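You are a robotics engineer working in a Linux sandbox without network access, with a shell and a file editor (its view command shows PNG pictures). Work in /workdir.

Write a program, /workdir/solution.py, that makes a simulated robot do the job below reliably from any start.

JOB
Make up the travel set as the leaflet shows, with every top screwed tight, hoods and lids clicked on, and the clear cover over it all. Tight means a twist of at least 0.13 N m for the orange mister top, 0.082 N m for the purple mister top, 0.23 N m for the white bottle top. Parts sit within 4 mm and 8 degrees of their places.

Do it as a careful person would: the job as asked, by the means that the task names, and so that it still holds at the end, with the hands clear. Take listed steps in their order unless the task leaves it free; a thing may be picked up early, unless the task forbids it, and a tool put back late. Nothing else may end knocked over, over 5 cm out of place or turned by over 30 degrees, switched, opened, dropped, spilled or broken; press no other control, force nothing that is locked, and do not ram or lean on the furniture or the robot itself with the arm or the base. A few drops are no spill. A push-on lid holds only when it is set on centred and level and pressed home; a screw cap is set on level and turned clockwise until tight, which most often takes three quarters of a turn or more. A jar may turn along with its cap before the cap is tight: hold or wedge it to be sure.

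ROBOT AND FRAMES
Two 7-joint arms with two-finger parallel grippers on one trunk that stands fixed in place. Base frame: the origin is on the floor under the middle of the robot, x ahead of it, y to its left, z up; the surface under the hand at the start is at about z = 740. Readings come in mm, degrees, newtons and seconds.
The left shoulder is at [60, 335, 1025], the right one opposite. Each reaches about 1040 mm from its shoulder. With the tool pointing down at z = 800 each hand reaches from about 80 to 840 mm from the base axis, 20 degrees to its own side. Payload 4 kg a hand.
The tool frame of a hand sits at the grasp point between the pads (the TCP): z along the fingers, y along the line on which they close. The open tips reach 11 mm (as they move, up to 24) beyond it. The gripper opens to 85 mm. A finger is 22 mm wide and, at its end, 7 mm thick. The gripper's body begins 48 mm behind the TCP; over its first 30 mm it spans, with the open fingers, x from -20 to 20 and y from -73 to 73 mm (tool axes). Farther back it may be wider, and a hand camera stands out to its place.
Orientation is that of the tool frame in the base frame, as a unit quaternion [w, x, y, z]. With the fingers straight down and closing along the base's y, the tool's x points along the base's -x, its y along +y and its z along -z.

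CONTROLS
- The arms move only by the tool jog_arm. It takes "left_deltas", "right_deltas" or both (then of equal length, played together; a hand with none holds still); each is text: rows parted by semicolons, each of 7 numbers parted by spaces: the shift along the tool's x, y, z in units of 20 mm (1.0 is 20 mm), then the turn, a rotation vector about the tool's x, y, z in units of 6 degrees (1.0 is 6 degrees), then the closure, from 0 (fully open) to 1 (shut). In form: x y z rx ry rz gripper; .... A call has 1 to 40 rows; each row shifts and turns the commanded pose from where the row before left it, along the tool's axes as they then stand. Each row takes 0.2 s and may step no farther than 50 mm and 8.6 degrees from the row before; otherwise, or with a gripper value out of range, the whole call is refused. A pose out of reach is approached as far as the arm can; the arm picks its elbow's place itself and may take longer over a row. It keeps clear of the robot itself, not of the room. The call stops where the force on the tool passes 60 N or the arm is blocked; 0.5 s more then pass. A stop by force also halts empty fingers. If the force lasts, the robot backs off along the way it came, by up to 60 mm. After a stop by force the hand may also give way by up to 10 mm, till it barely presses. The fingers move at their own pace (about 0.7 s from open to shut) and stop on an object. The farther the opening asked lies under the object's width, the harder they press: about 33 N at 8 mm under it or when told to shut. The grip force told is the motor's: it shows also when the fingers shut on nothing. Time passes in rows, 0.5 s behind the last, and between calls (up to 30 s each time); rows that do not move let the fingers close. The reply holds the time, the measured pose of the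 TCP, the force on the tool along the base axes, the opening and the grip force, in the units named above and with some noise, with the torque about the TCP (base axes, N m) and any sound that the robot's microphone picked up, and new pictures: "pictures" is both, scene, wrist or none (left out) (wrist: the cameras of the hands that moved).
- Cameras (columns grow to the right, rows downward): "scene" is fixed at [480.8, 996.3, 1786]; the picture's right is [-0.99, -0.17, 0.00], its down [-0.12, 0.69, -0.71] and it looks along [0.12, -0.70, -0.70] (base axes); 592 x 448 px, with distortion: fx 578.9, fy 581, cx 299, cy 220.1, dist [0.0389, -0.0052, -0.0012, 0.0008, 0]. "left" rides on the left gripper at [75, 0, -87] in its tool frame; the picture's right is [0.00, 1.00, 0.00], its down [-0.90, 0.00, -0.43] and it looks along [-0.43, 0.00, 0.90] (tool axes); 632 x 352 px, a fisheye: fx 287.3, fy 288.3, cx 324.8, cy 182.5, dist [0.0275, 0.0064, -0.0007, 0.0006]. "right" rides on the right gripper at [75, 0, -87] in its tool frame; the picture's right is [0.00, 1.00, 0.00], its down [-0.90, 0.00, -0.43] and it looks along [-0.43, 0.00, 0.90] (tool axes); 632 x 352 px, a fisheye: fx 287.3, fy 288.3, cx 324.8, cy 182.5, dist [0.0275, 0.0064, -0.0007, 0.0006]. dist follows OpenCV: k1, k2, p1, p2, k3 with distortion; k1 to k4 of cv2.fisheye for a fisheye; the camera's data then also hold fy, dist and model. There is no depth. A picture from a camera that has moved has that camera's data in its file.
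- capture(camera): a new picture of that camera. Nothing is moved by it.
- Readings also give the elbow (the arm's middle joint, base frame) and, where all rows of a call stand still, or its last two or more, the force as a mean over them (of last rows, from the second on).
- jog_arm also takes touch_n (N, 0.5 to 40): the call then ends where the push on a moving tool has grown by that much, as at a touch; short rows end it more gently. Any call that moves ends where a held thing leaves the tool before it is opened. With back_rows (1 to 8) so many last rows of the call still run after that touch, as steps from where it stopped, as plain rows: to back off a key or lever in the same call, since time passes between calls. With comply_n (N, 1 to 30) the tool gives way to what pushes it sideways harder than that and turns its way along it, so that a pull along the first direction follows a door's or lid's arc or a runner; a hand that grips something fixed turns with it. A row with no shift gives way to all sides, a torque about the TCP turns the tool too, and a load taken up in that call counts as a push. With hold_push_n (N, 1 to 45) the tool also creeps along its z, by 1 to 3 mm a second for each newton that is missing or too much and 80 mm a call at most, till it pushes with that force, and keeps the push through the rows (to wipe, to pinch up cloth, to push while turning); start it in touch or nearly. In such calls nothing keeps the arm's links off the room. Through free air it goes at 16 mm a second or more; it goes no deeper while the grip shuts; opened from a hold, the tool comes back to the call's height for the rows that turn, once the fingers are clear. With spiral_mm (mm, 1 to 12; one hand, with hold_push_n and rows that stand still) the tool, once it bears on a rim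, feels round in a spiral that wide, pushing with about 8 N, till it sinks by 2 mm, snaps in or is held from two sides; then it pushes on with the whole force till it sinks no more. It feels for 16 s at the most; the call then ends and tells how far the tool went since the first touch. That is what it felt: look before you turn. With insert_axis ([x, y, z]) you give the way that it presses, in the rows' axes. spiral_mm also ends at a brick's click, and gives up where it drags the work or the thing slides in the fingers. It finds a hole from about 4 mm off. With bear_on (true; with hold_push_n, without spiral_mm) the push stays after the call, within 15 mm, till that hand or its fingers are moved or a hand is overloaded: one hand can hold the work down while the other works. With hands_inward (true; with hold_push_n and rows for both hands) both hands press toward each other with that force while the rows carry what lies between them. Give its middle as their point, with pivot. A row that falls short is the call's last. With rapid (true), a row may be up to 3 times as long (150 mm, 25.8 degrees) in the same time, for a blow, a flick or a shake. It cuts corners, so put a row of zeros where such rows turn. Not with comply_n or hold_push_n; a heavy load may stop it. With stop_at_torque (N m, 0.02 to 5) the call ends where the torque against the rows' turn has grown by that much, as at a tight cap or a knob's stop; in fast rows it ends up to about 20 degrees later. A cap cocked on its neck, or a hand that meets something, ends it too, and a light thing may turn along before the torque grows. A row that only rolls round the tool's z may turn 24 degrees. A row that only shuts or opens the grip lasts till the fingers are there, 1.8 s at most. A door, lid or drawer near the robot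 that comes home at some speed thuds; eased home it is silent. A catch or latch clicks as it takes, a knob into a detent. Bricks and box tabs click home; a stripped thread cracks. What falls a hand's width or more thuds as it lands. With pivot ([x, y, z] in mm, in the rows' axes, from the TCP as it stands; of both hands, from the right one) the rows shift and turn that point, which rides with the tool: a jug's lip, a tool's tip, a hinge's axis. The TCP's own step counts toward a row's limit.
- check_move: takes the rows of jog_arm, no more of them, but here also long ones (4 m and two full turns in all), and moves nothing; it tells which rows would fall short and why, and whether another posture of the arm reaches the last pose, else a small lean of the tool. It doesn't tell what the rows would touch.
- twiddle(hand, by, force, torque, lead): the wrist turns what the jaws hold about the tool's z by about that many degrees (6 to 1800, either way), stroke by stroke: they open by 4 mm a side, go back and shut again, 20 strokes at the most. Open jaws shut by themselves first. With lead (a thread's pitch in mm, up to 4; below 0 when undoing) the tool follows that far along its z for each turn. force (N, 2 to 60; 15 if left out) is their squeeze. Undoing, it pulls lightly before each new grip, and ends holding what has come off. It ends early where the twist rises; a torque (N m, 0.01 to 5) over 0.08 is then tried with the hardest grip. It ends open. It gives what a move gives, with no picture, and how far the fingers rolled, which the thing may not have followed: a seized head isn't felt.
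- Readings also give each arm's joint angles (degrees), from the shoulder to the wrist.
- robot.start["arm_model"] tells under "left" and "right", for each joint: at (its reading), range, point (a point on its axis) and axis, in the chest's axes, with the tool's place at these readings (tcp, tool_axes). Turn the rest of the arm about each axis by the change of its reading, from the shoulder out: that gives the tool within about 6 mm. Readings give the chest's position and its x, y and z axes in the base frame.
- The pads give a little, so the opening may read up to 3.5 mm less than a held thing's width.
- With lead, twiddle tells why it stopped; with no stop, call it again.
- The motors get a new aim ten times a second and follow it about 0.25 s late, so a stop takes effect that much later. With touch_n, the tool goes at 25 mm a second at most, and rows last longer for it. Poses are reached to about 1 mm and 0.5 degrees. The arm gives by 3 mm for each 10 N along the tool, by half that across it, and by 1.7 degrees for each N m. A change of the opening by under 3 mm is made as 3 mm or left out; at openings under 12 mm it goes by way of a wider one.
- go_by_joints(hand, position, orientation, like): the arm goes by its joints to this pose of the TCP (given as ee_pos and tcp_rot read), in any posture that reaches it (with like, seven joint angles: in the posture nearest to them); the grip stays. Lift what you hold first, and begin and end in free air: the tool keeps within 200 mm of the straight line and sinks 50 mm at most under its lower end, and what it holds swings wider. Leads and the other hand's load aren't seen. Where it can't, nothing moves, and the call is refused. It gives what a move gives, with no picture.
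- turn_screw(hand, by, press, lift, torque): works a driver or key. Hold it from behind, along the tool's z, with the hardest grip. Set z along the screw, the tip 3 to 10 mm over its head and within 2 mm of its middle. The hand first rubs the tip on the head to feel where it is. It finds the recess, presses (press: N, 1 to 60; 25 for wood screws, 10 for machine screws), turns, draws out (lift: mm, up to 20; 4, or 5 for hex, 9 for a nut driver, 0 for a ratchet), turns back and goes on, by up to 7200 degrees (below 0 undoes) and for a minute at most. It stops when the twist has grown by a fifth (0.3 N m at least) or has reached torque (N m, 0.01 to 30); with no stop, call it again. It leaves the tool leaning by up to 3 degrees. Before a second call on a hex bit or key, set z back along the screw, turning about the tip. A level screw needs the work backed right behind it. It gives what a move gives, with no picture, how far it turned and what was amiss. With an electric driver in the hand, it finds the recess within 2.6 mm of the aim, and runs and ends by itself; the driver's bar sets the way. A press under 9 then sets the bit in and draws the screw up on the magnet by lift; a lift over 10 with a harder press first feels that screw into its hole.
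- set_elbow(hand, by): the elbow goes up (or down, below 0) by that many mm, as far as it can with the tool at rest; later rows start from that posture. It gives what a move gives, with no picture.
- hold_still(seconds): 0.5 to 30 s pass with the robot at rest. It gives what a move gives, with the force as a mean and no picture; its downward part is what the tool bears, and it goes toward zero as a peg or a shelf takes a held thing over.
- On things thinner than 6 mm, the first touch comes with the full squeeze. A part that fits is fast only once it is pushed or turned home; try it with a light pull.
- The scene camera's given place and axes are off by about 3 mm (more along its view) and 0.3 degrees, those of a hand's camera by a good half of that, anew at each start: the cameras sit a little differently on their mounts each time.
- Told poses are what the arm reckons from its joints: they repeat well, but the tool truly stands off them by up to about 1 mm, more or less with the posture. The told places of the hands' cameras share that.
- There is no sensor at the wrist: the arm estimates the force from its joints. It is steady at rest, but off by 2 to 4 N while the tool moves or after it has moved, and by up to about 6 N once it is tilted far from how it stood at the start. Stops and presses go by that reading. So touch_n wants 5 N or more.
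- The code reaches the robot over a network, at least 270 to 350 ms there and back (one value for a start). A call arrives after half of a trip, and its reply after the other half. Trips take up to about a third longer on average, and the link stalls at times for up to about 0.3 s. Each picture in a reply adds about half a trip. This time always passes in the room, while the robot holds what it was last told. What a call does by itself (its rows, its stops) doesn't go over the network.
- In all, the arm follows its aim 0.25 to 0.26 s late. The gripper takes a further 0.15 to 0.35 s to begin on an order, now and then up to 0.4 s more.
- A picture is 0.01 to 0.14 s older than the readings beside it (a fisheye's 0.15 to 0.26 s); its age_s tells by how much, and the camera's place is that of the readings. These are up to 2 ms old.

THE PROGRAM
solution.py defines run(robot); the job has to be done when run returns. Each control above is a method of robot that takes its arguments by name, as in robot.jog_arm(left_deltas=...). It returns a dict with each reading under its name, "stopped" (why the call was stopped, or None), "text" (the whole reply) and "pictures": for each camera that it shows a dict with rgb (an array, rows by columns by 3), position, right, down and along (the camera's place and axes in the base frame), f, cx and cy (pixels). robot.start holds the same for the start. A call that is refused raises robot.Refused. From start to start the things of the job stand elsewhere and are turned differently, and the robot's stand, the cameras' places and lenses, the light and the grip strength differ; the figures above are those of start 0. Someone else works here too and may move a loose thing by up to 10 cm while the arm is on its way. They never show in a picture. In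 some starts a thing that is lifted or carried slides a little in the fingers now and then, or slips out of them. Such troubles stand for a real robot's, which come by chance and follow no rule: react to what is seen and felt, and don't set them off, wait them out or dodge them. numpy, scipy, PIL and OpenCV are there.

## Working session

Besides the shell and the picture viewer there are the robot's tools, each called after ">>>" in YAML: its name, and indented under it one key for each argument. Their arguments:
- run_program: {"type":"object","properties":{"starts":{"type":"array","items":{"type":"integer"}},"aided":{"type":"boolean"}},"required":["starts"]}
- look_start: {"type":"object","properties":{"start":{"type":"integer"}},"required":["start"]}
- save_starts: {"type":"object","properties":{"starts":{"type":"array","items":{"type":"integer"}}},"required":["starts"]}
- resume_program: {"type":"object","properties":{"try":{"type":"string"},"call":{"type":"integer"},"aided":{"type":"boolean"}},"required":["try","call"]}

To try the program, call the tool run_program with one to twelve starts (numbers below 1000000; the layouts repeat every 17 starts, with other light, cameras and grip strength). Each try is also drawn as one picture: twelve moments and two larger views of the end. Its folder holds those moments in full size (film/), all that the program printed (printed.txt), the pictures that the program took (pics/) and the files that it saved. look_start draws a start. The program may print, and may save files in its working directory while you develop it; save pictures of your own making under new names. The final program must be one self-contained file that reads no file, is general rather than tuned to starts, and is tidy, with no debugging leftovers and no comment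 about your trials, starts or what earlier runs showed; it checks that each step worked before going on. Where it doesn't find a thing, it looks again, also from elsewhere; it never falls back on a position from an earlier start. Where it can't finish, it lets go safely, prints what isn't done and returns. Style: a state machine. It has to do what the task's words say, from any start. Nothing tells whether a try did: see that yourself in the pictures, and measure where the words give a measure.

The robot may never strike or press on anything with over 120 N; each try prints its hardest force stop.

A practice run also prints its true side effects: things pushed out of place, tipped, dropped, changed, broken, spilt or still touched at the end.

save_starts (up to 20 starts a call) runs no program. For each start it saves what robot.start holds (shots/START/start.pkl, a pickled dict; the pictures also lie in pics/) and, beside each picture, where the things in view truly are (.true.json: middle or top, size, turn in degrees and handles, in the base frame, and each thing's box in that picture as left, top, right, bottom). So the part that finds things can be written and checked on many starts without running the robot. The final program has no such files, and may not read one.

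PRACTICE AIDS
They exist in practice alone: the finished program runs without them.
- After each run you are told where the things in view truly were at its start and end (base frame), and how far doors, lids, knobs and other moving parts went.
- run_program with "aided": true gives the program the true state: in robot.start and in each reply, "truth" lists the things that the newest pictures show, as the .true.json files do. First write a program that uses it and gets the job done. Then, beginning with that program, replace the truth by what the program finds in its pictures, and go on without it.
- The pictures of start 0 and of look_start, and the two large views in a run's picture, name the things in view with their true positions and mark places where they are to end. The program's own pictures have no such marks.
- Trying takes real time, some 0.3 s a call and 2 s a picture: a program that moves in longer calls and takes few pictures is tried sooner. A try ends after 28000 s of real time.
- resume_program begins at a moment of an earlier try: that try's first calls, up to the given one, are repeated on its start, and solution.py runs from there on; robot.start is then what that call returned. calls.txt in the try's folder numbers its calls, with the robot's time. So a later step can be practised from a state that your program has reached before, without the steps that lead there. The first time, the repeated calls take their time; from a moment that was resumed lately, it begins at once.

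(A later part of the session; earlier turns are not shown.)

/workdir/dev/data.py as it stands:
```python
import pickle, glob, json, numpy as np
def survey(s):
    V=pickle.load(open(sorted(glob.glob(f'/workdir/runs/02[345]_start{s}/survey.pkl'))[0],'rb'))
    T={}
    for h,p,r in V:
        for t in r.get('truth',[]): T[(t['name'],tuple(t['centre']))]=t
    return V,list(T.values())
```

```bash
cd /workdir; cat dev/src/g_job.py; cat dev/shim.py; cat dev/mk.py
```

```text
# ----------------------------------------------------------------------------------------------- the job

# Where the cameras go to see the whole table, and how that round is varied (shift, heading) when it is made again.
SURVEY = {'right': ((560, -330), (560, -100), (730, -100), (730, -330)),
          'left': ((560, 370), (560, 120), (730, 120), (730, 370))}
SURVEY_VARIANTS = (((0, 0), 0), ((25, 60), 12), ((-25, -60), -12))
# Where a part is tried (ahead, aside) when it stays on the rim.
PROBES = [(0.0, 0.0)] + [radius * turn(360 * (i + 0.5 * ring) / count)[:2, 0]
                         for ring, (radius, count) in enumerate(((0.9, 6), (1.8, 10))) for i in range(count)]
TRIES = 5
# Degrees by which a hand gives for each N m.
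GIVE = 1.7


class Job:
    """The state machine. Each state is a method that returns the next one."""

    def __init__(self, robot):
        self.robot = robot
        reading = dict(robot.start)
        self.arms = {side: Arm(robot, side, reading) for side in HANDS}
        self.table = Table()
        self.todo = list(STEPS)
        self.surveys = self.failures = 0
        self.arm = self.part = self.load = self.take = self.leave = self.target = None
        self.spot = None
        self.fastening = False

    @property
    def step(self):
        return self.todo[0]

    @property
    def grasp(self):
        return GRASPS[self.step.kind]

    @property
    def carried(self):
        return self.load.at(self.arm.tcp, self.arm.axes)

    def other(self, arm):
        return self.arms['left' if arm.side == 'right' else 'right']

    def run(self):
        state = self.survey
        while state:
            try:
                state = state()
            except (Trouble, self.robot.Refused) as trouble:
                print('%s: %s' % (state.__name__, trouble))
                self.failures += 1
                state = self.recover if self.failures < TRIES else self.give_up if self.failures < TRIES + 3 else None
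        print('Not done: ' + ', '.join(map(str, self.todo)) if self.todo else 'The travel set is made up.')

    # Finding and taking a part.

    def survey(self):
        shift, heading = SURVEY_VARIANTS[self.surveys % len(SURVEY_VARIANTS)]
        self.surveys += 1
        views = []
        for side, places in SURVEY.items():
            arm = self.arms[side]
            self.other(arm).park()
            camera = attitude(heading, 25) @ (75, 0, -87 - GRIP_DEPTH)
            poses = [Pose(point(np.add(xy, shift), 1040) - camera, heading, 25).within_reach(side) for xy in places]
            arm.travel(poses[0].at_height(TRAVEL_HEIGHT))
            seen = [arm.look(85, pose) for pose in poses]
            views += arm.calibrate(seen) if arm.white is None else seen
        self.table.read(views, [step.kind for step in self.todo[self.fastening:]])
        return self.fasten if self.fastening else self.choose

    def choose(self):
        step, things = self.step, self.table.things()
        goal = Thing(step.kind, self.table.well(step.well), step.seat, self.table.case.yaw)
        parts = sorted((part for part in self.table.loose if part.kind is step.kind), key=lambda part: apart(part.xy, goal.xy))
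        if not parts:
            raise Trouble('no %s is to be seen' % step.kind.name)
        for self.part in parts:
            plan, self.spot = plan_transfer(self.part, goal, things), None
            if plan:
                break
        else:
            # No one grip serves both ends, so the part is set down on the way and taken anew.
            others = self.table.things(self.part)
            for self.spot in free_spots(self.part, things)[:40] if step.kind.foot == TABLE else ():
                plan = plan_transfer(self.spot, goal, others) and plan_transfer(self.part, self.spot, things)
                if plan:
                    break
            else:
                raise Trouble('no hand has room or reach for the ' + step.kind.name)
        side, self.take, self.leave = plan
        self.arm = self.arms[side]
        return self.approach

    def approach(self):
        arm, part = self.arm, self.part
        self.other(arm).park()
        if part.kind is COVER and not self.spot:
            # The cover hides most of the case once it is in the hand.
            arm.travel(self.leave.at_height(TRAVEL_HEIGHT).shifted(-90 * self.leave.ahead))
            self.table.refine_case(arm.look(85))
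        arm.travel(self.take.at_height(TRAVEL_HEIGHT))
        view = arm.look(self.grasp.wide)
        if not self.failures and self.table.disturbed(view):
            raise Trouble('something has been moved')
        before = Thing(part.kind, part.xy, part.foot, part.yaw)
        self.table.locate(arm.look(self.take.at_height(part.top[2] + 24).within_reach(arm.side)), part)
        if apart(before.xy, part.xy) > 5:
            return self.choose
        self.take = Pose(point(part.xy, self.take.grip[2]), self.take.heading + part.yaw - before.yaw, self.take.lean)
        return self.grip

    def grip(self):
        arm, grasp = self.arm, self.grasp
        arm.line_up(self.take.at_height(self.part.top[2] + 20), 1.2)
        if arm.move(self.take, pace=5, touch_n=8):
            raise Trouble('the hand touched something on its way down')
        arm.move(grasp.width - grasp.squeeze, rest=1)
        if not arm.holding or abs(arm.opening - grasp.width) > 3:
            raise Trouble('the fingers did not close on the ' + self.part.kind.name)
        pose = arm.pose
        self.part.xy = pose.grip[:2] + pose.ahead[:2] * ((self.part.xy - pose.grip[:2]) @ pose.ahead[:2])
        self.load = Load(self.part, arm.tcp, arm.axes)
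        self.table.loose.remove(self.part)
        return self.set_down if self.spot else self.aim

    # Bringing it to its place.

    def carry(self, pose):
        """Lifts the load just clear of what is on the way, and brings it to a pose."""
        arm = self.arm
        arm.resync()
        start = arm.told
        height = clear_height(start, pose, arm.opening, self.table.things(), self.load.underside(self.grasp.tail))
        height = max(height, start.grip[2])
        way = [start.toward(pose, share).at_height(height) for share in np.linspace(0, 1, 5)]
        way[1:-1] = [between.within_reach(arm.side) for between in way[1:-1]]
        arm.move(start.at_height(min(height, start.grip[2] + 30)), pace=10)
        arm.move(*way, pose, pace=22, swing=5)

    def set_down(self):
        """Stands the load on a free place of the table."""
        arm, spot = self.arm, self.spot
        heading = spot.yaw - self.load.yaw if spot.kind is COVER else self.leave.heading
        heading = self.leave.heading + wrap(heading - self.leave.heading, 180)
        self.carry(self.load.pose(spot.xy, TABLE + 15 + self.grasp.tail, heading))
        arm.move(self.load.pose(spot.xy, TABLE - 3, heading), pace=2.5, touch_n=6)
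        part = self.carried
        self.let_go()
        self.table.loose.append(Thing(part.kind, part.xy, TABLE, part.yaw))
        return self.choose

    def aim(self):
        """Looks at the load and at its place in one picture, from a little way back."""
        arm, step, grasp, table = self.arm, self.step, self.grasp, self.table
        over = self.load.pose(table.well(step.well), step.rim + grasp.tail + 6, self.leave.heading)
        back = 0
        if step.kind is not COVER:
            drop = over.grip[2] + 122 - step.rim
            back = min(step.kind.radius, 20) + 4 + drop * max(0.12, step.kind.radius / 115)
        pose = over.shifted(-back * over.ahead)
        pose = pose.at_height(clear_height(pose, over, arm.opening, table.things(), self.load.underside(grasp.tail), 5))
        self.carry(pose)
        view = arm.look()
        self.measure_load(view)
        if step.kind is COVER:
            table.confirm_case(view)
        else:
            view = view.without([self.carried])
            table.refine_case(view)
        self.target = table.well(step.well)
        if apart(self.target, over.grip) > 12:
            return self.aim
        if table.in_well(step.well):
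            below, support = fit_part([view], table.in_well(step.well)[-1], (0.5, 0.5, 0.5, 2, 2, 0), (4, 3, 2, 1.5))
            if support < 0.25:
                raise Trouble('the %s is not in its well' % below.kind.name)
            if below.kind is not MISTER:
                self.target = below.top[:2]
        if step.kind in (COVER, SPATULA):
            heading = self.leave.heading + wrap(table.case.yaw - self.load.yaw - self.leave.heading, 180)
            self.leave = Pose(self.leave.grip, heading, self.leave.lean)
        return self.insert

    def measure_load(self, view):
        if not self.arm.holding:
            raise Trouble('the %s has left the fingers' % self.step.kind.name)
        part, support = fit_part([view], self.carried, (1.5, 0.3, 0.5, 0.3, 1.0, 1.0),
                                 heading=self.arm.pose.heading, pivot=self.grasp.height)
        if support > 0.3:
            self.load = Load(part, view.tcp, view.tool)

    def insert(self):
        """Lowers the load into its place, and feels about for it if it stays on the rim."""
        arm, step, load = self.arm, self.step, self.load
        heading = self.leave.heading
        arm.sounds.clear()
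        above = load.pose(self.target, step.rim + 3, heading)
        arm.line_up(above.at_height(arm.told.grip[2]), 1.0, load.foot)
        if arm.told.grip[2] > above.grip[2] + 12 and arm.move(above, pace=5, touch_n=7):
            raise Trouble('the %s touched something on its way down' % step.kind.name)
        for probe in PROBES[:7] if step.kind in (POT, LID, COVER) else PROBES:
            xy = self.target + turn(heading)[:2, :2] @ probe
            arm.line_up(load.pose(xy, step.rim + 2.5, heading), 0.35, load.foot)
            bottom = arm.told.shifted((step.seat - 3 - self.carried.foot) * UP)
            arm.move(bottom, pace=2.5, touch_n=6)
            if step.seat + 2.5 < self.carried.foot < step.rim - 3:
                arm.move(bottom.shifted(-8 * UP), pace=2.5, touch_n=9)
            if self.carried.foot < step.seat + 2.5:
                return self.press if step.home and not step.twist else self.release
            arm.move(arm.told.shifted(6 * UP), pace=6)
        raise Trouble('the %s does not go in' % step.kind.name)

    def push_home(self, limit, slipped):
        """Pushes down in small steps till something clicks, the force has reached a limit, or slipped() holds."""
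        arm, start = self.arm, self.arm.told
        for depth in range(3, 70, 3):
            if arm.heard('snap', 'click') or arm.push > limit or slipped():
                break
            arm.move(start.shifted(-depth * (UP + 0.15 * start.ahead)), rest=2)
        arm.move(start, pace=8)

    def press(self):
        self.push_home(28, lambda: self.carried.foot < self.step.home - 3)
        return self.release

    def let_go(self):
        self.arm.resync()
        self.arm.move(self.grasp.loose, rest=1)
        self.load = None
        self.arm.move(self.arm.told.shifted(30 * UP), pace=10)

    def release(self):
        step, table = self.step, self.table
        self.let_go()
        self.part = Thing(step.kind, table.well(step.well), step.seat, table.case.yaw)
        table.placed.append((step.well, self.part))
        self.fastening = True
        return self.check if step.home is None or self.arm.heard('snap', 'click') else self.fasten

    # Making it fast.

    def fasten(self):
        if self.step.twist:
            return self.screw
        return self.check if self.step.home is None else self.press_with_tips

    def press_with_tips(self):
        step, part = self.step, self.part
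        _, pose = best_pose(self.arm.side, part, 25, 0, self.table.things())
        arm = self.arm
        arm.travel(pose.at_height(TRAVEL_HEIGHT))
        view = arm.look(self.grasp.wide, pose.at_height(part.top[2] + 30))
        seen, _ = fit_part([view], part, (3, 3, 1, 1, 1, 0), (8, 5, 3, 2))
        pose = pose.over(seen.top).shifted(4.8 * pose.ahead)
        arm.move(0)
        arm.line_up(pose.at_height(part.top[2] + 24), 0.8)
        arm.sounds.clear()
        arm.move(pose.at_height(part.top[2] + 8), pace=2.5, touch_n=6)
        self.push_home(52, lambda: arm.pose.grip[2] < part.top[2] + 6)
        arm.move(arm.told.shifted(15 * UP), self.grasp.wide)
        if not arm.heard('snap', 'click'):
            raise Trouble('the %s has not clicked on' % step.kind.name)
        return self.check

    def screw(self):
        """One hand holds the bottle and feels the twist, the other turns the top stroke by stroke."""
        step, grasp, table, top = self.step, self.grasp, self.table, self.part
        side, first, last, hold = plan_screwing(top, table.case, table.things())
        self.arm = arm = self.arms[side]
        holder = self.other(arm)
        entry = first.toward(last, np.clip((first.heading - hold.heading - math.copysign(95, first.heading - hold.heading))
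                                           / (first.heading - last.heading), 0, 1))
        holder.park()
        arm.travel(entry.at_height(1000).shifted(-200 * entry.ahead))
        self.hold_bottle(holder, hold)

        arm.move(grasp.wide, entry.at_height(TRAVEL_HEIGHT).within_reach(side))
        view = arm.look(entry.at_height(top.top[2] + 22).within_reach(side))
        seen, support = fit_part([view], top, (3, 3, 1, 0.5, 0.5, 0), (8, 5, 3, 2))
        if support < 0.25:
            raise Trouble('the %s is not on its bottle' % step.kind.name)
        entry, first, last = (pose.over(seen.centre(10)) for pose in (entry, first, last))
        arm.resync()
        if arm.move(grasp.loose, entry, pace=5, touch_n=8):
            raise Trouble('the hand touched something on its way down')

        at_rest, turned, tight = holder.pose.heading, 0.0, 0
        while turned < 800 and tight < 2:
            sunk = (step.seat - step.home) * min(1.0, turned / 450) * UP
            arm.move(grasp.loose, first.shifted(-sunk))
            arm.resync(0.6)
            arm.move(first.shifted(-sunk), grasp.width - grasp.squeeze, first.shifted(-sunk - 3 * UP),
                     last.shifted(-sunk - 4 * UP), swing=6, rest=2)
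            if not (arm.holding and holder.holding):
                raise Trouble('the %s or its bottle has left the fingers' % step.kind.name)
            twist = wrap(at_rest - holder.pose.heading) / GIVE
            log('    stroke %.0f twist %.2f' % (turned, twist), arm.pose.grip - arm.told.grip)
            turned += first.heading - last.heading
            tight = tight + 1 if twist > max(1.25 * step.twist, 0.25) else 0
        arm.move(last.shifted(-sunk), grasp.loose, entry)
        arm.rise()
        arm.move(arm.told.shifted(-150 * entry.ahead + 40 * UP))
        holder.move(45, rest=1)
        holder.rise()
        holder.park()
        if tight < 2:
            raise Trouble('the %s does not get tight' % step.kind.name)
        return self.check

    def hold_bottle(self, holder, hold):
        table = self.table
        bottle = table.in_well(self.step.well)[0]
        holder.travel(hold.at_height(TRAVEL_HEIGHT).shifted(-60 * hold.ahead))
        before = bottle.xy
        table.refine_case(holder.look(85, hold.at_height(900).shifted(-40 * hold.ahead)))
        if apart(before, bottle.xy) > 10:
            raise Trouble('the case has been moved')
        hold = hold.shifted(point(bottle.xy - before, 0))
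        width = GRASPS[bottle.kind].width
        holder.move(width + 9)
        holder.line_up(hold.at_height(885), 0.8)
        if holder.move(hold, pace=5, touch_n=8):
            raise Trouble('the hand touched something on its way down')
        holder.move(width - 9, rest=1)
        if not holder.holding:
            raise Trouble('the fingers did not close on the ' + bottle.kind.name)

    def check(self):
        """Makes sure by a look from above that the part stands in its place."""
        arm, step, part = self.arm, self.step, self.part
        part.foot = step.home or step.seat
        pose = Pose(point(part.xy, max(part.top[2] + 30, 900)), bearing(arm.side, part.xy), 37)
        if step.kind is COVER:
            pose = arm.told.at_height(930)
        arm.rise(pose.grip[2])
        view = arm.look(self.grasp.wide + 10, pose.within_reach(arm.side))
        if step.kind is not COVER:
            self.table.refine_case(view)
        seen, support = fit_part([view], part, (2, 2, 0.5, 1, 1, 3), (5, 3, 2, 1.5), pivot=part.kind.height)
        if support < 0.25 or apart(seen.top, part.xy) > 5:
            raise Trouble('the %s does not stand in its place' % step.kind.name)
        print('done:', step)
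        self.todo.pop(0)
        self.failures, self.fastening = 0, False
        self.table.refuted.clear()
        return self.choose if self.todo else self.finish

    # Ending.

    def recover(self):
        if self.load and self.arm.holding:
            return self.set_down if self.spot else self.aim
        self.load = None
        self.clear_hands()
        return self.survey

    def clear_hands(self):
        for arm in sorted(self.arms.values(), key=lambda arm: -arm.pose.grip[2]):
            if not arm.parked:
                arm.resync()
                arm.move(arm.opening + 7 if arm.holding else max(arm.opening, arm.width), rest=1)
                arm.park()

    def give_up(self):
        if self.load and self.arm.holding:
            self.spot = free_spots(self.part, self.table.things())[0]
            self.set_down()
        return self.finish

    def finish(self):
        self.clear_hands()


def run(robot):
    Job(robot).run()


# ======== DEV SHIM ========
import pickle, base64, zlib, time, traceback
np.set_printoptions(suppress=True, precision=2, linewidth=220)
KINDS = {k.name: k for k in (MISTER, GREEN, YELLOW, PINK, ORANGE_TOP, PURPLE_TOP, ORANGE_HOOD, PURPLE_HOOD, CAP, POT, LID, FUNNEL, DROPPER, SPATULA, CASE, RACK, COVER)}
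LOG = []; META = {}; CALL = [0]; JOB = [None]
def log(*a):
    LOG.append('%4d ' % CALL[0] + ' '.join(str(x) for x in a))
def T(t): return '%s(%.1f,%.1f,%.1f y%.1f ax%.1f,%.1f)' % (t.kind.name[:9], *t.xy, t.foot, t.yaw, *np.degrees(t.axis[:2]))
class Spy:
    def __init__(s, r): s.r = r; s.start = r.start; s.Refused = r.Refused; s.truth = r.start.get('truth')
    def __getattr__(s, n):
        f = getattr(s.r, n)
        def g(**k):
            CALL[0] += 1; r = f(**k)
            if r.get('truth'): s.truth = r['truth']
            notes = [l[:140] for l in r['text'].split('\n') if l and not l.startswith(('left_', 'right_', 'chest', 'time_s', 'left joints', 'right joints', 'truth', 'picture'))]
            h = k.get('hand') or k.get('camera') or ('left' if 'left_deltas' in k else 'right'); o = 'left' if h == 'right' else 'right'
            ax = Rotation.from_quat(np.roll(r[h + '_tcp_rot'], -1)).as_matrix(); p = Pose.of(np.array(r[h + '_ee_pos']), ax)
            log('  .', n[:3], h[0], '%.0fs' % r['time_s'], p.grip, 'h%.1f l%.1f r%.1f' % (p.heading, p.lean, np.degrees(ax[2, 1])), 'F', r[h + '_wrist_force'], 'o', r[h + '_opening'], r[h + '_grip_force'],
                'J', np.round(r[h + '_joint angles']).astype(int) if n[0] == 'g' else '', {x: k[x] for x in k if x in ('touch_n', 'spiral_mm')} or '', notes or '')
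            return r
        return g
_look = Arm.look
def look(self, *a):
    v = _look(self, *a); v.call = CALL[0]
    META[CALL[0]] = (self.side, {k: x for k, x in v.picture.items() if k != 'rgb'}, v.tcp, v.tool, v.opening, self.camera_offset, self.white)
    tr = self.robot.truth
    if tr and JOB[0].todo:
        key = JOB[0].step.kind.name.split()[-1] if JOB[0].step.kind is not MISTER else 'mister bottle'
        log('    truth', '; '.join('%s %s y%d t%d %s' % (t['name'][:13], [int(x) for x in t['centre'][:2]], t['yaw'], t['tilt'], [int(x) for x in t['foot_top_z']]) for t in tr if (key in t['name'] or t['name'] == 'travel case' or t['tilt'] > 3)))
    return v
Arm.look = look
_fp = fit_part
def best_fit(views, guesses, *a, **k):
    g = max(guesses, key=lambda g: _fp(views, g, *a, **k)[1]); return fit_part(views, g, *a, **k)
def fit_part(views, part, freedom, *a, **k):
    r, s = _fp(views, part, freedom, *a, **k); view = views[0]; log('    fit', T(part), '->', T(r), 'top', r.top, 's%.2f' % s)
    META.setdefault('fits', []).append((view.call, part.kind.name, part.xy, part.foot, part.yaw, part.axis, freedom, a, k, (r.xy, r.foot, r.yaw, r.axis), s)); return r, s
_fc = fit_case
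def fit_case(views, case, *a):
    r, s = _fc(views, case, *a); log('    case', T(r), 's%.2f' % s); return r, s
class Pk(pickle.Pickler):
    def persistent_id(s, o): return o.name if isinstance(o, (Kind, Fixture)) else None
def dump(j):
    th = lambda t: (t.kind.name, t.xy.tolist(), float(t.foot), float(t.yaw))
    return dict(case=th(j.table.case), rack=th(j.table.rack), loose=[th(t) for t in j.table.loose], placed=[(w, th(t)) for w, t in j.table.placed], todo=len(j.todo), fastening=j.fastening, side=j.arm and j.arm.side,
                arms={s: (a.camera_offset.tolist(), a.white.tolist(), a.width, a.parked) for s, a in j.arms.items()})
def restore(j, d):
    th = lambda t: Thing(KINDS[t[0]], np.array(t[1]), t[2], t[3])
    j.table.case, j.table.rack = th(d['case']), th(d['rack']); j.table.loose = [th(t) for t in d['loose']]; j.table.placed = [(w, th(t)) for w, t in d['placed']]
    j.todo = list(STEPS[-d['todo']:]); j.surveys = 1; j.fastening = d['fastening']; j.arm = j.arms.get(d['side'])
    if j.fastening: j.part = j.table.placed[-1][1]
    for s, (o, w, width, parked) in d['arms'].items():
        a = j.arms[s]; a.camera_offset, a.white, a.width, a.parked = np.array(o), np.array(w), width, parked
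class Halt(Exception): pass
def traced(name):
    f = getattr(Job, name)
    def g(self):
        if name in ('choose', 'fasten'):
            META.setdefault('states', {})[CALL[0]] = dump(self)
            if name == 'choose' and len(STEPS) - len(self.todo) >= STOP: raise Halt()
        log('==', name, self.todo and self.step)
        try: r = f(self)
        except (Trouble, self.robot.Refused) as e:
            log('!! TROUBLE', name, e)
            if ONE_TROUBLE and name not in ('approach', 'choose'): raise Halt()
            raise
        if name == 'survey': log('    world', [T(t) for t in self.table.things()], [a.camera_offset for a in self.arms.values()])
        if name == 'choose': log('    plan', self.arm.side, T(self.part), 'take %.0f leave %.0f lean %.0f' % (self.take.heading, self.leave.heading, self.take.lean), self.spot and T(self.spot))
        return r
    g.__name__ = name; setattr(Job, name, g)
for n in 'survey choose approach grip set_down aim insert press release fasten press_with_tips screw check recover give_up finish'.split():
    if hasattr(Job, n): traced(n)
def print(*a): log('PRINT', *a)
def run(robot):
    import builtins
    j = JOB[0] = Job(Spy(robot)); t0 = time.process_time()
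    if STATE:
        CALL[0] = STATE[0]; restore(j, STATE[1]); real = j.survey
        def first():
            j.survey = real; return j.fasten if j.fastening else j.choose
        j.survey = first
    try: j.run()
    except Halt: pass
    except Exception: log('!! CRASH', traceback.format_exc())
    open('log.txt', 'w').write('\n'.join(LOG) + '\n'); pickle.dump(META, open('meta.pkl', 'wb'))
    builtins.print('left', len(j.todo), 'cpu %.0f' % (time.process_time() - t0), *[l[:600 if 'CRASH' in l else 130] for l in LOG if '!!' in l][:6], sep=' | ')
"""python dev/mk.py [stop=N] [one=1] [from=RUN:CALL] [extra=file] | final"""
import sys, glob, pickle
a = dict(x.split('=') for x in sys.argv[1:] if '=' in x)
src = ''.join(open(f).read() for f in sorted(glob.glob('/workdir/dev/src/[a-y]_*.py')))
if 'final' not in sys.argv:
    state = None
    if 'from' in a:
        run, call = a['from'].split(':'); st = pickle.load(open(glob.glob('/workdir/runs/' + run + '*/meta.pkl')[0], 'rb'))['states']
        state = (int(call), st[int(call)])
    if 'extra' in a: src += '\n' + open('/workdir/dev/' + a['extra']).read()
    src += '\nSTOP = %s; ONE_TROUBLE = %s; STATE = %r\n' % (a.get('stop', 99), a.get('one', 0), state) + open('/workdir/dev/shim.py').read()
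open('/workdir/solution.py', 'w').write(src); compile(src, 's', 'exec')
```

```bash
cd /workdir; cat dev/t_slide.py; cat dev/lib.py; cat dev/rep.py; cat dev/x3.py; grep -h -B6 "TROUBLE" runs/038*/log.txt | grep -B6 -i "refus\|way" | cut -c1-260 | head -40
```

```text
exec(open('/workdir/dev/lib.py').read())
import time,collections
def slid(part,pose,height,shift,pitch):
    pivot=part.centre(height); axis=Rotation.from_rotvec(pitch*turn(pose.heading)[:,1],degrees=True).apply(part.axis)
    foot=pivot+turn(pose.heading)@shift-height*axis
    return replace(part,xy=foot[:2],foot=foot[2],axis=tuple(axis))
def wide(v,t,a,k,pose,H):
    G=[slid(t,pose,H,(x,0,z),p) for x in (-4,0,4) for z in (-5,0,5) for p in (-18,-12,-6,0,6,12,18)]
    return best_fit([v],G,(1.5,.3,1.5,.3,3,1),(3,2,1.5),**k)
def desc(t,r,pose,H):
    d=turn(pose.heading).T@(r.centre(H)-t.centre(H)); return d[0],d[2],pitch_of(r.axis,pose.heading)-pitch_of(t.axis,pose.heading)
if __name__=='__main__':
  R=collections.defaultdict(list); rnd=np.random.default_rng(0)
  for run in sys.argv[1:]:
    for call,name,xy,foot,yaw,axis,freedom,a,k,res,s in meta(run)['fits']:
        if freedom[0]!=1.5: continue
        v=rview(run,call); t=Thing(KINDS[name],np.array(xy),foot,yaw,axis); pose=Pose.of(v.tcp,v.tool); H=k['pivot']
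        r,s1=fit_part([v],t,freedom,*a,**k); r2,s2=wide(v,t,a,k,pose,H)
        P=(rnd.choice((-3,3)),rnd.choice((-4,4)),rnd.choice((-7,7))); t3=slid(r,pose,H,(P[0],0,P[1]),P[2]); r3,s3=fit_part([v],t3,freedom,*a,**k); r4,s4=wide(v,t3,a,k,pose,H)
        R[name.split()[-1] if 'mister b' not in name and 'white' not in name else name[:5]].append('%.2f+%.2f (%.0f %.0f %.0f)/%+.2f (%.0f %.0f %.0f)'%(s1,s2-s1,*desc(r,r2,pose,H),s4-s3,*desc(r,r4,pose,H)))
  for n,v in R.items(): print(n,' | '.join(v).replace('0.','.').replace('-0 ','0 ').replace('-0)','0)'))
import sys, glob, pickle, json
sys.path.insert(0,'/workdir/dev')
exec(''.join(open(f).read() for f in sorted(glob.glob('/workdir/dev/src/[a-y]_*.py'))))
np.set_printoptions(suppress=True, precision=2, linewidth=200)
from cam import tile, save
from data import survey
def qmat(q): return Rotation.from_quat([q[1], q[2], q[3], q[0]]).as_matrix()
def mkview(h,p,r,offset=(0,0,0),white=None): return View(p,np.array(r[h+'_ee_pos'],float),qmat(r[h+'_tcp_rot']),r[h+'_opening'],np.array(offset,float),white)
def oldview(path,offset=(0,0,0)):
    p,r=pickle.load(open(path,'rb'))
    h=min(HANDS,key=lambda h:np.linalg.norm(p['position']-r[h+'_ee_pos']))
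    return mkview(h,p,r,offset),r
def sviews(s,cal=True):
    V,T=survey(s); out=[]
    for h in ('right','left'):
        vs=[mkview(*v) for v in V if v[0]==h]; o=camera_offset(vs) if cal else np.zeros(3); w=np.median([v.table for v in vs],0)
        out+=[mkview(*v,o,w) for v in V if v[0]==h]
    return out,T
def draw(v,pts=(),box=None,k=3,gain=1.2,cols=((255,0,255),(0,255,255),(255,255,0),(0,255,0))):
    im=np.clip(v.rgb*gain,0,255).astype(np.uint8); x0,y0,x1,y1=box or (0,0,632,352)
    im=np.pad(im,((200,200),(200,200),(0,0)))[y0+200:y1+200,x0+200:x1+200]
    im=cv2.resize(im,None,fx=k,fy=k,interpolation=cv2.INTER_CUBIC)
    for P,c in zip(pts,cols):
        for u in v.project(P): cv2.circle(im,(int((u[0]-x0+.5)*k*16-8),int((u[1]-y0+.5)*k*16-8)),10,c,-1,cv2.LINE_AA,4)
    return im
NAMES={MISTER:'mister bottle',GREEN:'green sq',YELLOW:'yellow sq',PINK:'pink sq',ORANGE_TOP:'orange mister top',PURPLE_TOP:'purple mister top',ORANGE_HOOD:'orange mister hood',PURPLE_HOOD:'purple mister hood',CAP:'white bottle top',POT:'cream pot',LID:'lid',FUNNEL:'funnel',DROPPER:'dropper',SPATULA:'spatula'}
KINDS={k.name:k for k in list(NAMES)+[CASE,RACK,COVER]}
def world(s): return [Thing(KINDS[n],np.array(xy,float),f,y) for n,xy,f,y in pickle.load(open('/workdir/dev/worlds.pkl','rb'))[s]]
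_META={}
def rview(run,call):
    d=glob.glob('/workdir/runs/%s*'%run)[0]
    if d not in _META: _META[d]=pickle.load(open(d+'/meta.pkl','rb'))
    side,p,tcp,tool,op,off,white=_META[d][call]
    if d+'p' not in _META:
        fs=sorted((f for f in glob.glob(d+'/pics/*.png') if 'scene' not in f),key=lambda f:int(f.split('/')[-1].split('_')[0])); calls=sorted(k for k in _META[d] if isinstance(k,int)); M={}; i=0
        pos=[json.load(open(f[:-3]+'json'))['position'] if os.path.exists(f[:-3]+'json') else (0,0,0) for f in fs]
        for c in calls:
            for j in range(i,len(fs)):
                if np.linalg.norm(np.subtract(pos[j],_META[d][c][1]['position']))<0.15: M[c]=fs[j]; i=j+1; break
        _META[d+'p']=M
    p=dict(p,rgb=cv2.imread(_META[d+'p'][call])[...,::-1].copy()); v=View(p,tcp,tool,op,off,white); v.call=call; return v
import os
def meta(run): return pickle.load(open(glob.glob('/workdir/runs/%s*'%run)[0]+'/meta.pkl','rb'))
def gray(m): return np.repeat((np.clip(m,0,1)*255).astype(np.uint8)[...,None],3,2)
def rep(p,*pairs):
    p='/workdir/dev/src/'+p; s=open(p).read()
    for a,b in zip(pairs[::2],pairs[1::2]):
        assert s.count(a)==1,(p,a,s.count(a)); s=s.replace(a,b)
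    open(p,'w').write(s)
def between(p,a,b,new):
    p='/workdir/dev/src/'+p; s=open(p).read(); i=s.index(a); j=s.index(b,i) if b else len(s)
    open(p,'w').write(s[:i]+new+s[j:])
import random
DATA = []
def viewpoints(side, centre, things):
    heading, poses = bearing(side, centre), []
    for back, aside, lean in ((100, 0, 50), (30, 90, 30), (-25, 0, 20), (30, -90, 30)):
        camera = centre + turn(heading) @ (-back, aside, 175)
        poses.append(Pose(camera - attitude(heading, lean) @ (75, 0, -87 - GRIP_DEPTH), heading, lean).within_reach(side))
    height = max(clear_height(a, b, 85, things, margin=25) for a, b in zip(poses, poses[1:]))
    return [pose.at_height(max(height, 850)).within_reach(side) for pose in poses]
def myrun(self):
    rnd = random.Random(int(abs(self.robot.start['left_ee_pos'][0]) * 10))
    self.survey(); self.failures = 1
    order = [STEPS[i] for i in (0, 5, 7, 9, 2, 12, 14, 16, 17, 18, 6, 8, 10, 3, 15, 13, 11, 4, 1)]
    tall = [Thing(GREEN, self.table.well(w), 760) for w in range(5)]
    for step in order:
        self.todo = [step]
        try:
            state = self.choose
            while state.__name__ not in ('aim', 'set_down'): state = state()
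            arm = self.arm; arm.resync(); start = arm.told
            end = self.load.pose(self.table.well(step.well), step.rim + self.grasp.tail + 6, self.leave.heading)
            h = clear_height(start, end, arm.opening, self.table.things(), self.load.underside(self.grasp.tail)) + rnd.choice((0, 20, 50))
            share = rnd.uniform(0.1, 0.8)
            mid = start.toward(end, share).at_height(h).within_reach(arm.side)
            mid = Pose(mid.grip, mid.heading, mid.lean + rnd.choice((0, 0, -20, 20)))
            arm.move(start.at_height(start.grip[2] + 30), pace=10)
            arm.move(start.at_height(h).within_reach(arm.side), mid.within_reach(arm.side), pace=22, swing=5)
            at = self.carried.centre()
            try: arm.move(self.grasp.wide + 10, rest=6)
            except Trouble: pass
            self.load = None
            log('DROP', step, at, arm.sounds[-2:])
            centre = point(at, 765)
            arm.rise(900); v = arm.look(85, Pose(point(at, 930), bearing(arm.side, at), 37).within_reach(arm.side))
            key = {MISTER: 'mister bottle', POT: 'cream pot', LID: 'lid', CAP: 'white bottle top'}.get(step.kind, step.kind.name.split()[0])
            key2 = step.kind.name.split()[-1]
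            c = [t for t in self.robot.truth if key in t['name'] and key2 in t['name'] and apart(t['centre'], at) < 150]
            if c: centre = np.array(min(c, key=lambda t: apart(t['centre'], at))['centre'], float)
            calls = []
            for pose in viewpoints(arm.side, centre, self.table.things()):
                v = arm.look(pose); calls.append((v.call, self.robot.truth))
            META.setdefault('drops', []).append((step.kind.name, at, centre, calls, dump(self)))
            self.table.placed.append((9, Thing(POT, centre[:2], max(740, centre[2] - 10))))
        except (Trouble, self.robot.Refused) as e:
            log('!! skip', step, e); self.load = None
            try: self.clear_hands()
            except Exception as e: log('!! clear', e)
    self.table.placed = []; self.todo = list(STEPS)
    for _ in range(2):
        c0 = CALL[0]; self.table.read = lambda views, wanted: META.setdefault('surveys', []).append([v.call for v in views]); self.survey()
    META['truth'] = self.robot.truth
Job.run = myrun
 153 == release orange mister top at well 1
 154   . jog r 350s [765.47 179.16 842.04] h36.4 l37.2 r0.3 F [-2.0, -0.6, -0.3] o 31.2 0.2 J   
 155   . jog r 351s [765.05 179.84 871.76] h36.3 l37.4 r-0.1 F [-2.1, 0.3, 0.8] o 31.2 0.0 J   
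 155 == fasten orange mister top at well 1
 155 == screw orange mister top at well 1
 156   . jog r 353s [764.62 179.81 949.93] h36.4 l37.1 r-0.1 F [-1.8, 1.0, -1.7] o 31.2 0.1 J   
 157 !! TROUBLE screw it found no way there; nothing moved
--
 338     stroke 495 twist 0.75 [1.07 2.73 3.9 ]
 339   . jog r 876s [700.31  28.17 843.67] h83.9 l51.7 r0.1 F [0.6, 0.7, -1.4] o 33.7 0.1 J   
 340   . jog r 877s [699.93  28.15 950.75] h83.9 l51.7 r0.2 F [1.4, -0.2, -2.3] o 33.7 0.0 J   
 341   . jog r 879s [ 684.42 -121.32  990.28] h83.9 l51.8 r0.2 F [1.0, 1.4, -1.7] o 33.7 0.0 J   
 342   . jog l 881s [696.38  29.67 795.6 ] h-10.9 l70.0 r-0.1 F [1.9, -0.6, -2.6] o 45.6 0.0 J   
 343   . jog l 883s [697.06  29.97 950.17] h-10.9 l69.9 r-0.0 F [2.6, 0.7, -2.4] o 45.6 0.1 J   
 344 !! TROUBLE screw it found no way there; nothing moved
```

```bash
cd /workdir; cat dev/t_plan.py; cat dev/t_read.py; cat dev/t_drop.py; ls runs | tail -30
```

```text
exec(open('/workdir/dev/lib.py').read())
import time
for s in map(int,sys.argv[1:]):
    W=[t for t in world(s) if t.xy[0]<850]; case=W[0]; loose=W[2:]; out=[]; t0=time.time()
    for st in STEPS:
        c=[t for t in loose if t.kind is st.kind]
        if not c: out.append('-'); continue
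        part=c[0]; goal=Thing(st.kind,case.xy if st.well is None else case.at(*WELLS[st.well][:2]),st.seat,case.yaw)
        try:
            side,a,b=plan_transfer(part,goal,W); g=GRASPS[st.kind]
            oa=[o for o in W if apart(o.xy,part.xy)>8 or o.kind in (CASE,RACK)]; ob=[o for o in W if apart(o.xy,goal.xy)>8 or o.kind in (CASE,RACK)]
            txt='%s%d %d/%d c%.0f/%.0f'%(side[0],a.lean,a.heading,b.heading,clearance(hand_at(a,g.wide),oa),clearance(hand_at(b,g.loose),ob))
        except Trouble as e: txt='FAIL'
        loose.remove(part); W.remove(part); W.append(goal)
        if st.twist:
            try:
                side,a,b,h,hold=plan_screwing(goal,case,W); txt+=' [%s%d %d..%d h%d/%d]'%(side[0],a.lean,a.heading,b.heading,hold.heading,hold.lean)
            except Trouble: txt+=' [FAIL]'
        if st.home: goal.foot=st.home
        out.append(st.kind.name[:3]+' '+txt)
    print(s,'%.0fs'%(time.time()-t0),'; '.join(out))
exec(open('/workdir/dev/lib.py').read())
import time
SC={}
_pk=Chart.peaks
for s in map(int,sys.argv[1:]):
    V,T=sviews(s); tb=Table(); t0=time.time(); rec=[]
    def pk(self,score,count,spacing):
        r=_pk(self,score,count+1,spacing)
        if self is Table.FRONT: rec.append('/'.join('%.2f'%x[1] for x in r[-2:]))
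        return r[:count]
    Chart.peaks=pk
    tb.read(V,[st.kind for st in STEPS]); out=[]
    W=world(s)
    for t in tb.things():
        c=[x for x in T if NAMES.get(t.kind,t.kind.name if t.kind is not CASE else 'travel case') in x['name'] and (t.kind is not POT or 'lid' not in x['name'])]
        d=min([apart(x['centre'],t.xy) for x in c]+[999]); d2=min([apart(w.xy,t.xy) for w in W if w.kind is t.kind]+[999])
        if min(d,d2)>4: out.append('%s %s d%.0f/%.0f'%(t.kind.name,t.xy.round(),d,d2))
    print(s,len(tb.things()),'%.0fs'%(time.time()-t0),'rack %.0f'%tb.rack.yaw,[round(w.yaw) for w in W if w.kind is RACK],[x['yaw'] for x in T if 'spatula' in x['name']][:1],out,' '.join(rec))
exec(open('/workdir/dev/lib.py').read())
import time
def th(t): return Thing(KINDS[t[0]],np.array(t[1]),t[2],t[3])
def overlay(v,t,r=70,k=1.5):
    p,_,s=outline(t.kind,(v.origin-t.centre())@t.frame,3); u=np.clip(v.project(t.middle).round().astype(int),-100,700)
    im=draw(v,[(t.centre()+p@t.frame.T)[s]],(u[0]-r,u[1]-r,u[0]+r,u[1]+r),k,1.2); n=int(2*r*k)
    im=np.pad(im,((0,max(0,n-im.shape[0])),(0,max(0,n-im.shape[1])),(0,0)))
    a,b=((v.project(t.centre(h))-u+r)*k for h in (t.kind.height/2,t.kind.height+8)); cv2.line(im,tuple(a.astype(int)),tuple(b.astype(int)),(0,255,0),1)
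    return im
def cases(sel):
    for s in (5,6,7,8):
        run='037_start%d'%s
        for i,(name,at,centre,calls,st) in enumerate(meta(run)['drops']):
            if not sel or '%d.%d'%(s,i) in sel or str(s) in sel or name.split()[-1] in sel: yield '%d.%d'%(s,i),run,KINDS[name],centre,calls,st
if __name__=='__main__':
    ims=[]
    for tag,run,kind,centre,calls,st in cases(sys.argv[2:]):
        t0=time.time(); V=[rview(run,c) for c,_ in calls]; things=[th(st['case']),th(st['rack'])]+[th(t) for t in st['loose']]
        t,sc=Search(V,kind,things).best(Chart.around(centre,70,4))
        if t is None: print(tag,'none'); continue
        t2,sup=fit_part(V,t,(2,2,2,6,6,6),(3,2,1.5),pivot=(kind.height-kind.tail)/2)
        tr=[x for c,T in calls for x in T if kind.name.split()[-1] in x['name'] and (kind.name.split()[0] in x['name'] or kind is LID) and np.linalg.norm(x['centre']-t2.middle)<40]
        tr=min(tr,key=lambda x:np.linalg.norm(x['centre']-t2.middle)) if tr else None
        print(tag,kind.name[:10].ljust(10),'sc%.2f sup%.2f'%(sc,sup),'tilt %.0f'%np.degrees(np.arccos(t2.axis[2])),'low %.1f'%t2.surface()[:,2].min(),tr and ((t2.middle-tr['centre']).round().astype(int).tolist(),tr['tilt']),'%.0fs'%(time.time()-t0),flush=True)
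        im=overlay(V[1],t2); cv2.putText(im,'%s %.2f %.2f t%.0f'%(tag,sc,sup,np.degrees(np.arccos(t2.axis[2]))),(2,12),0,0.42,(255,255,0),1); ims.append(im)
    save(sys.argv[1],tile(ims,8))
026_start0
027_start0
028_start9
029_start0
030_start0
031_start0
032_start0
033_start0
034_start0
035_start0
036_start1
036_start2
036_start3
036_start4
037_start5
037_start6
037_start7
037_start8
038_start10
038_start11
038_start12
038_start13
038_start14
038_start15
038_start16
038_start5
038_start6
038_start7
038_start8
038_start9
```

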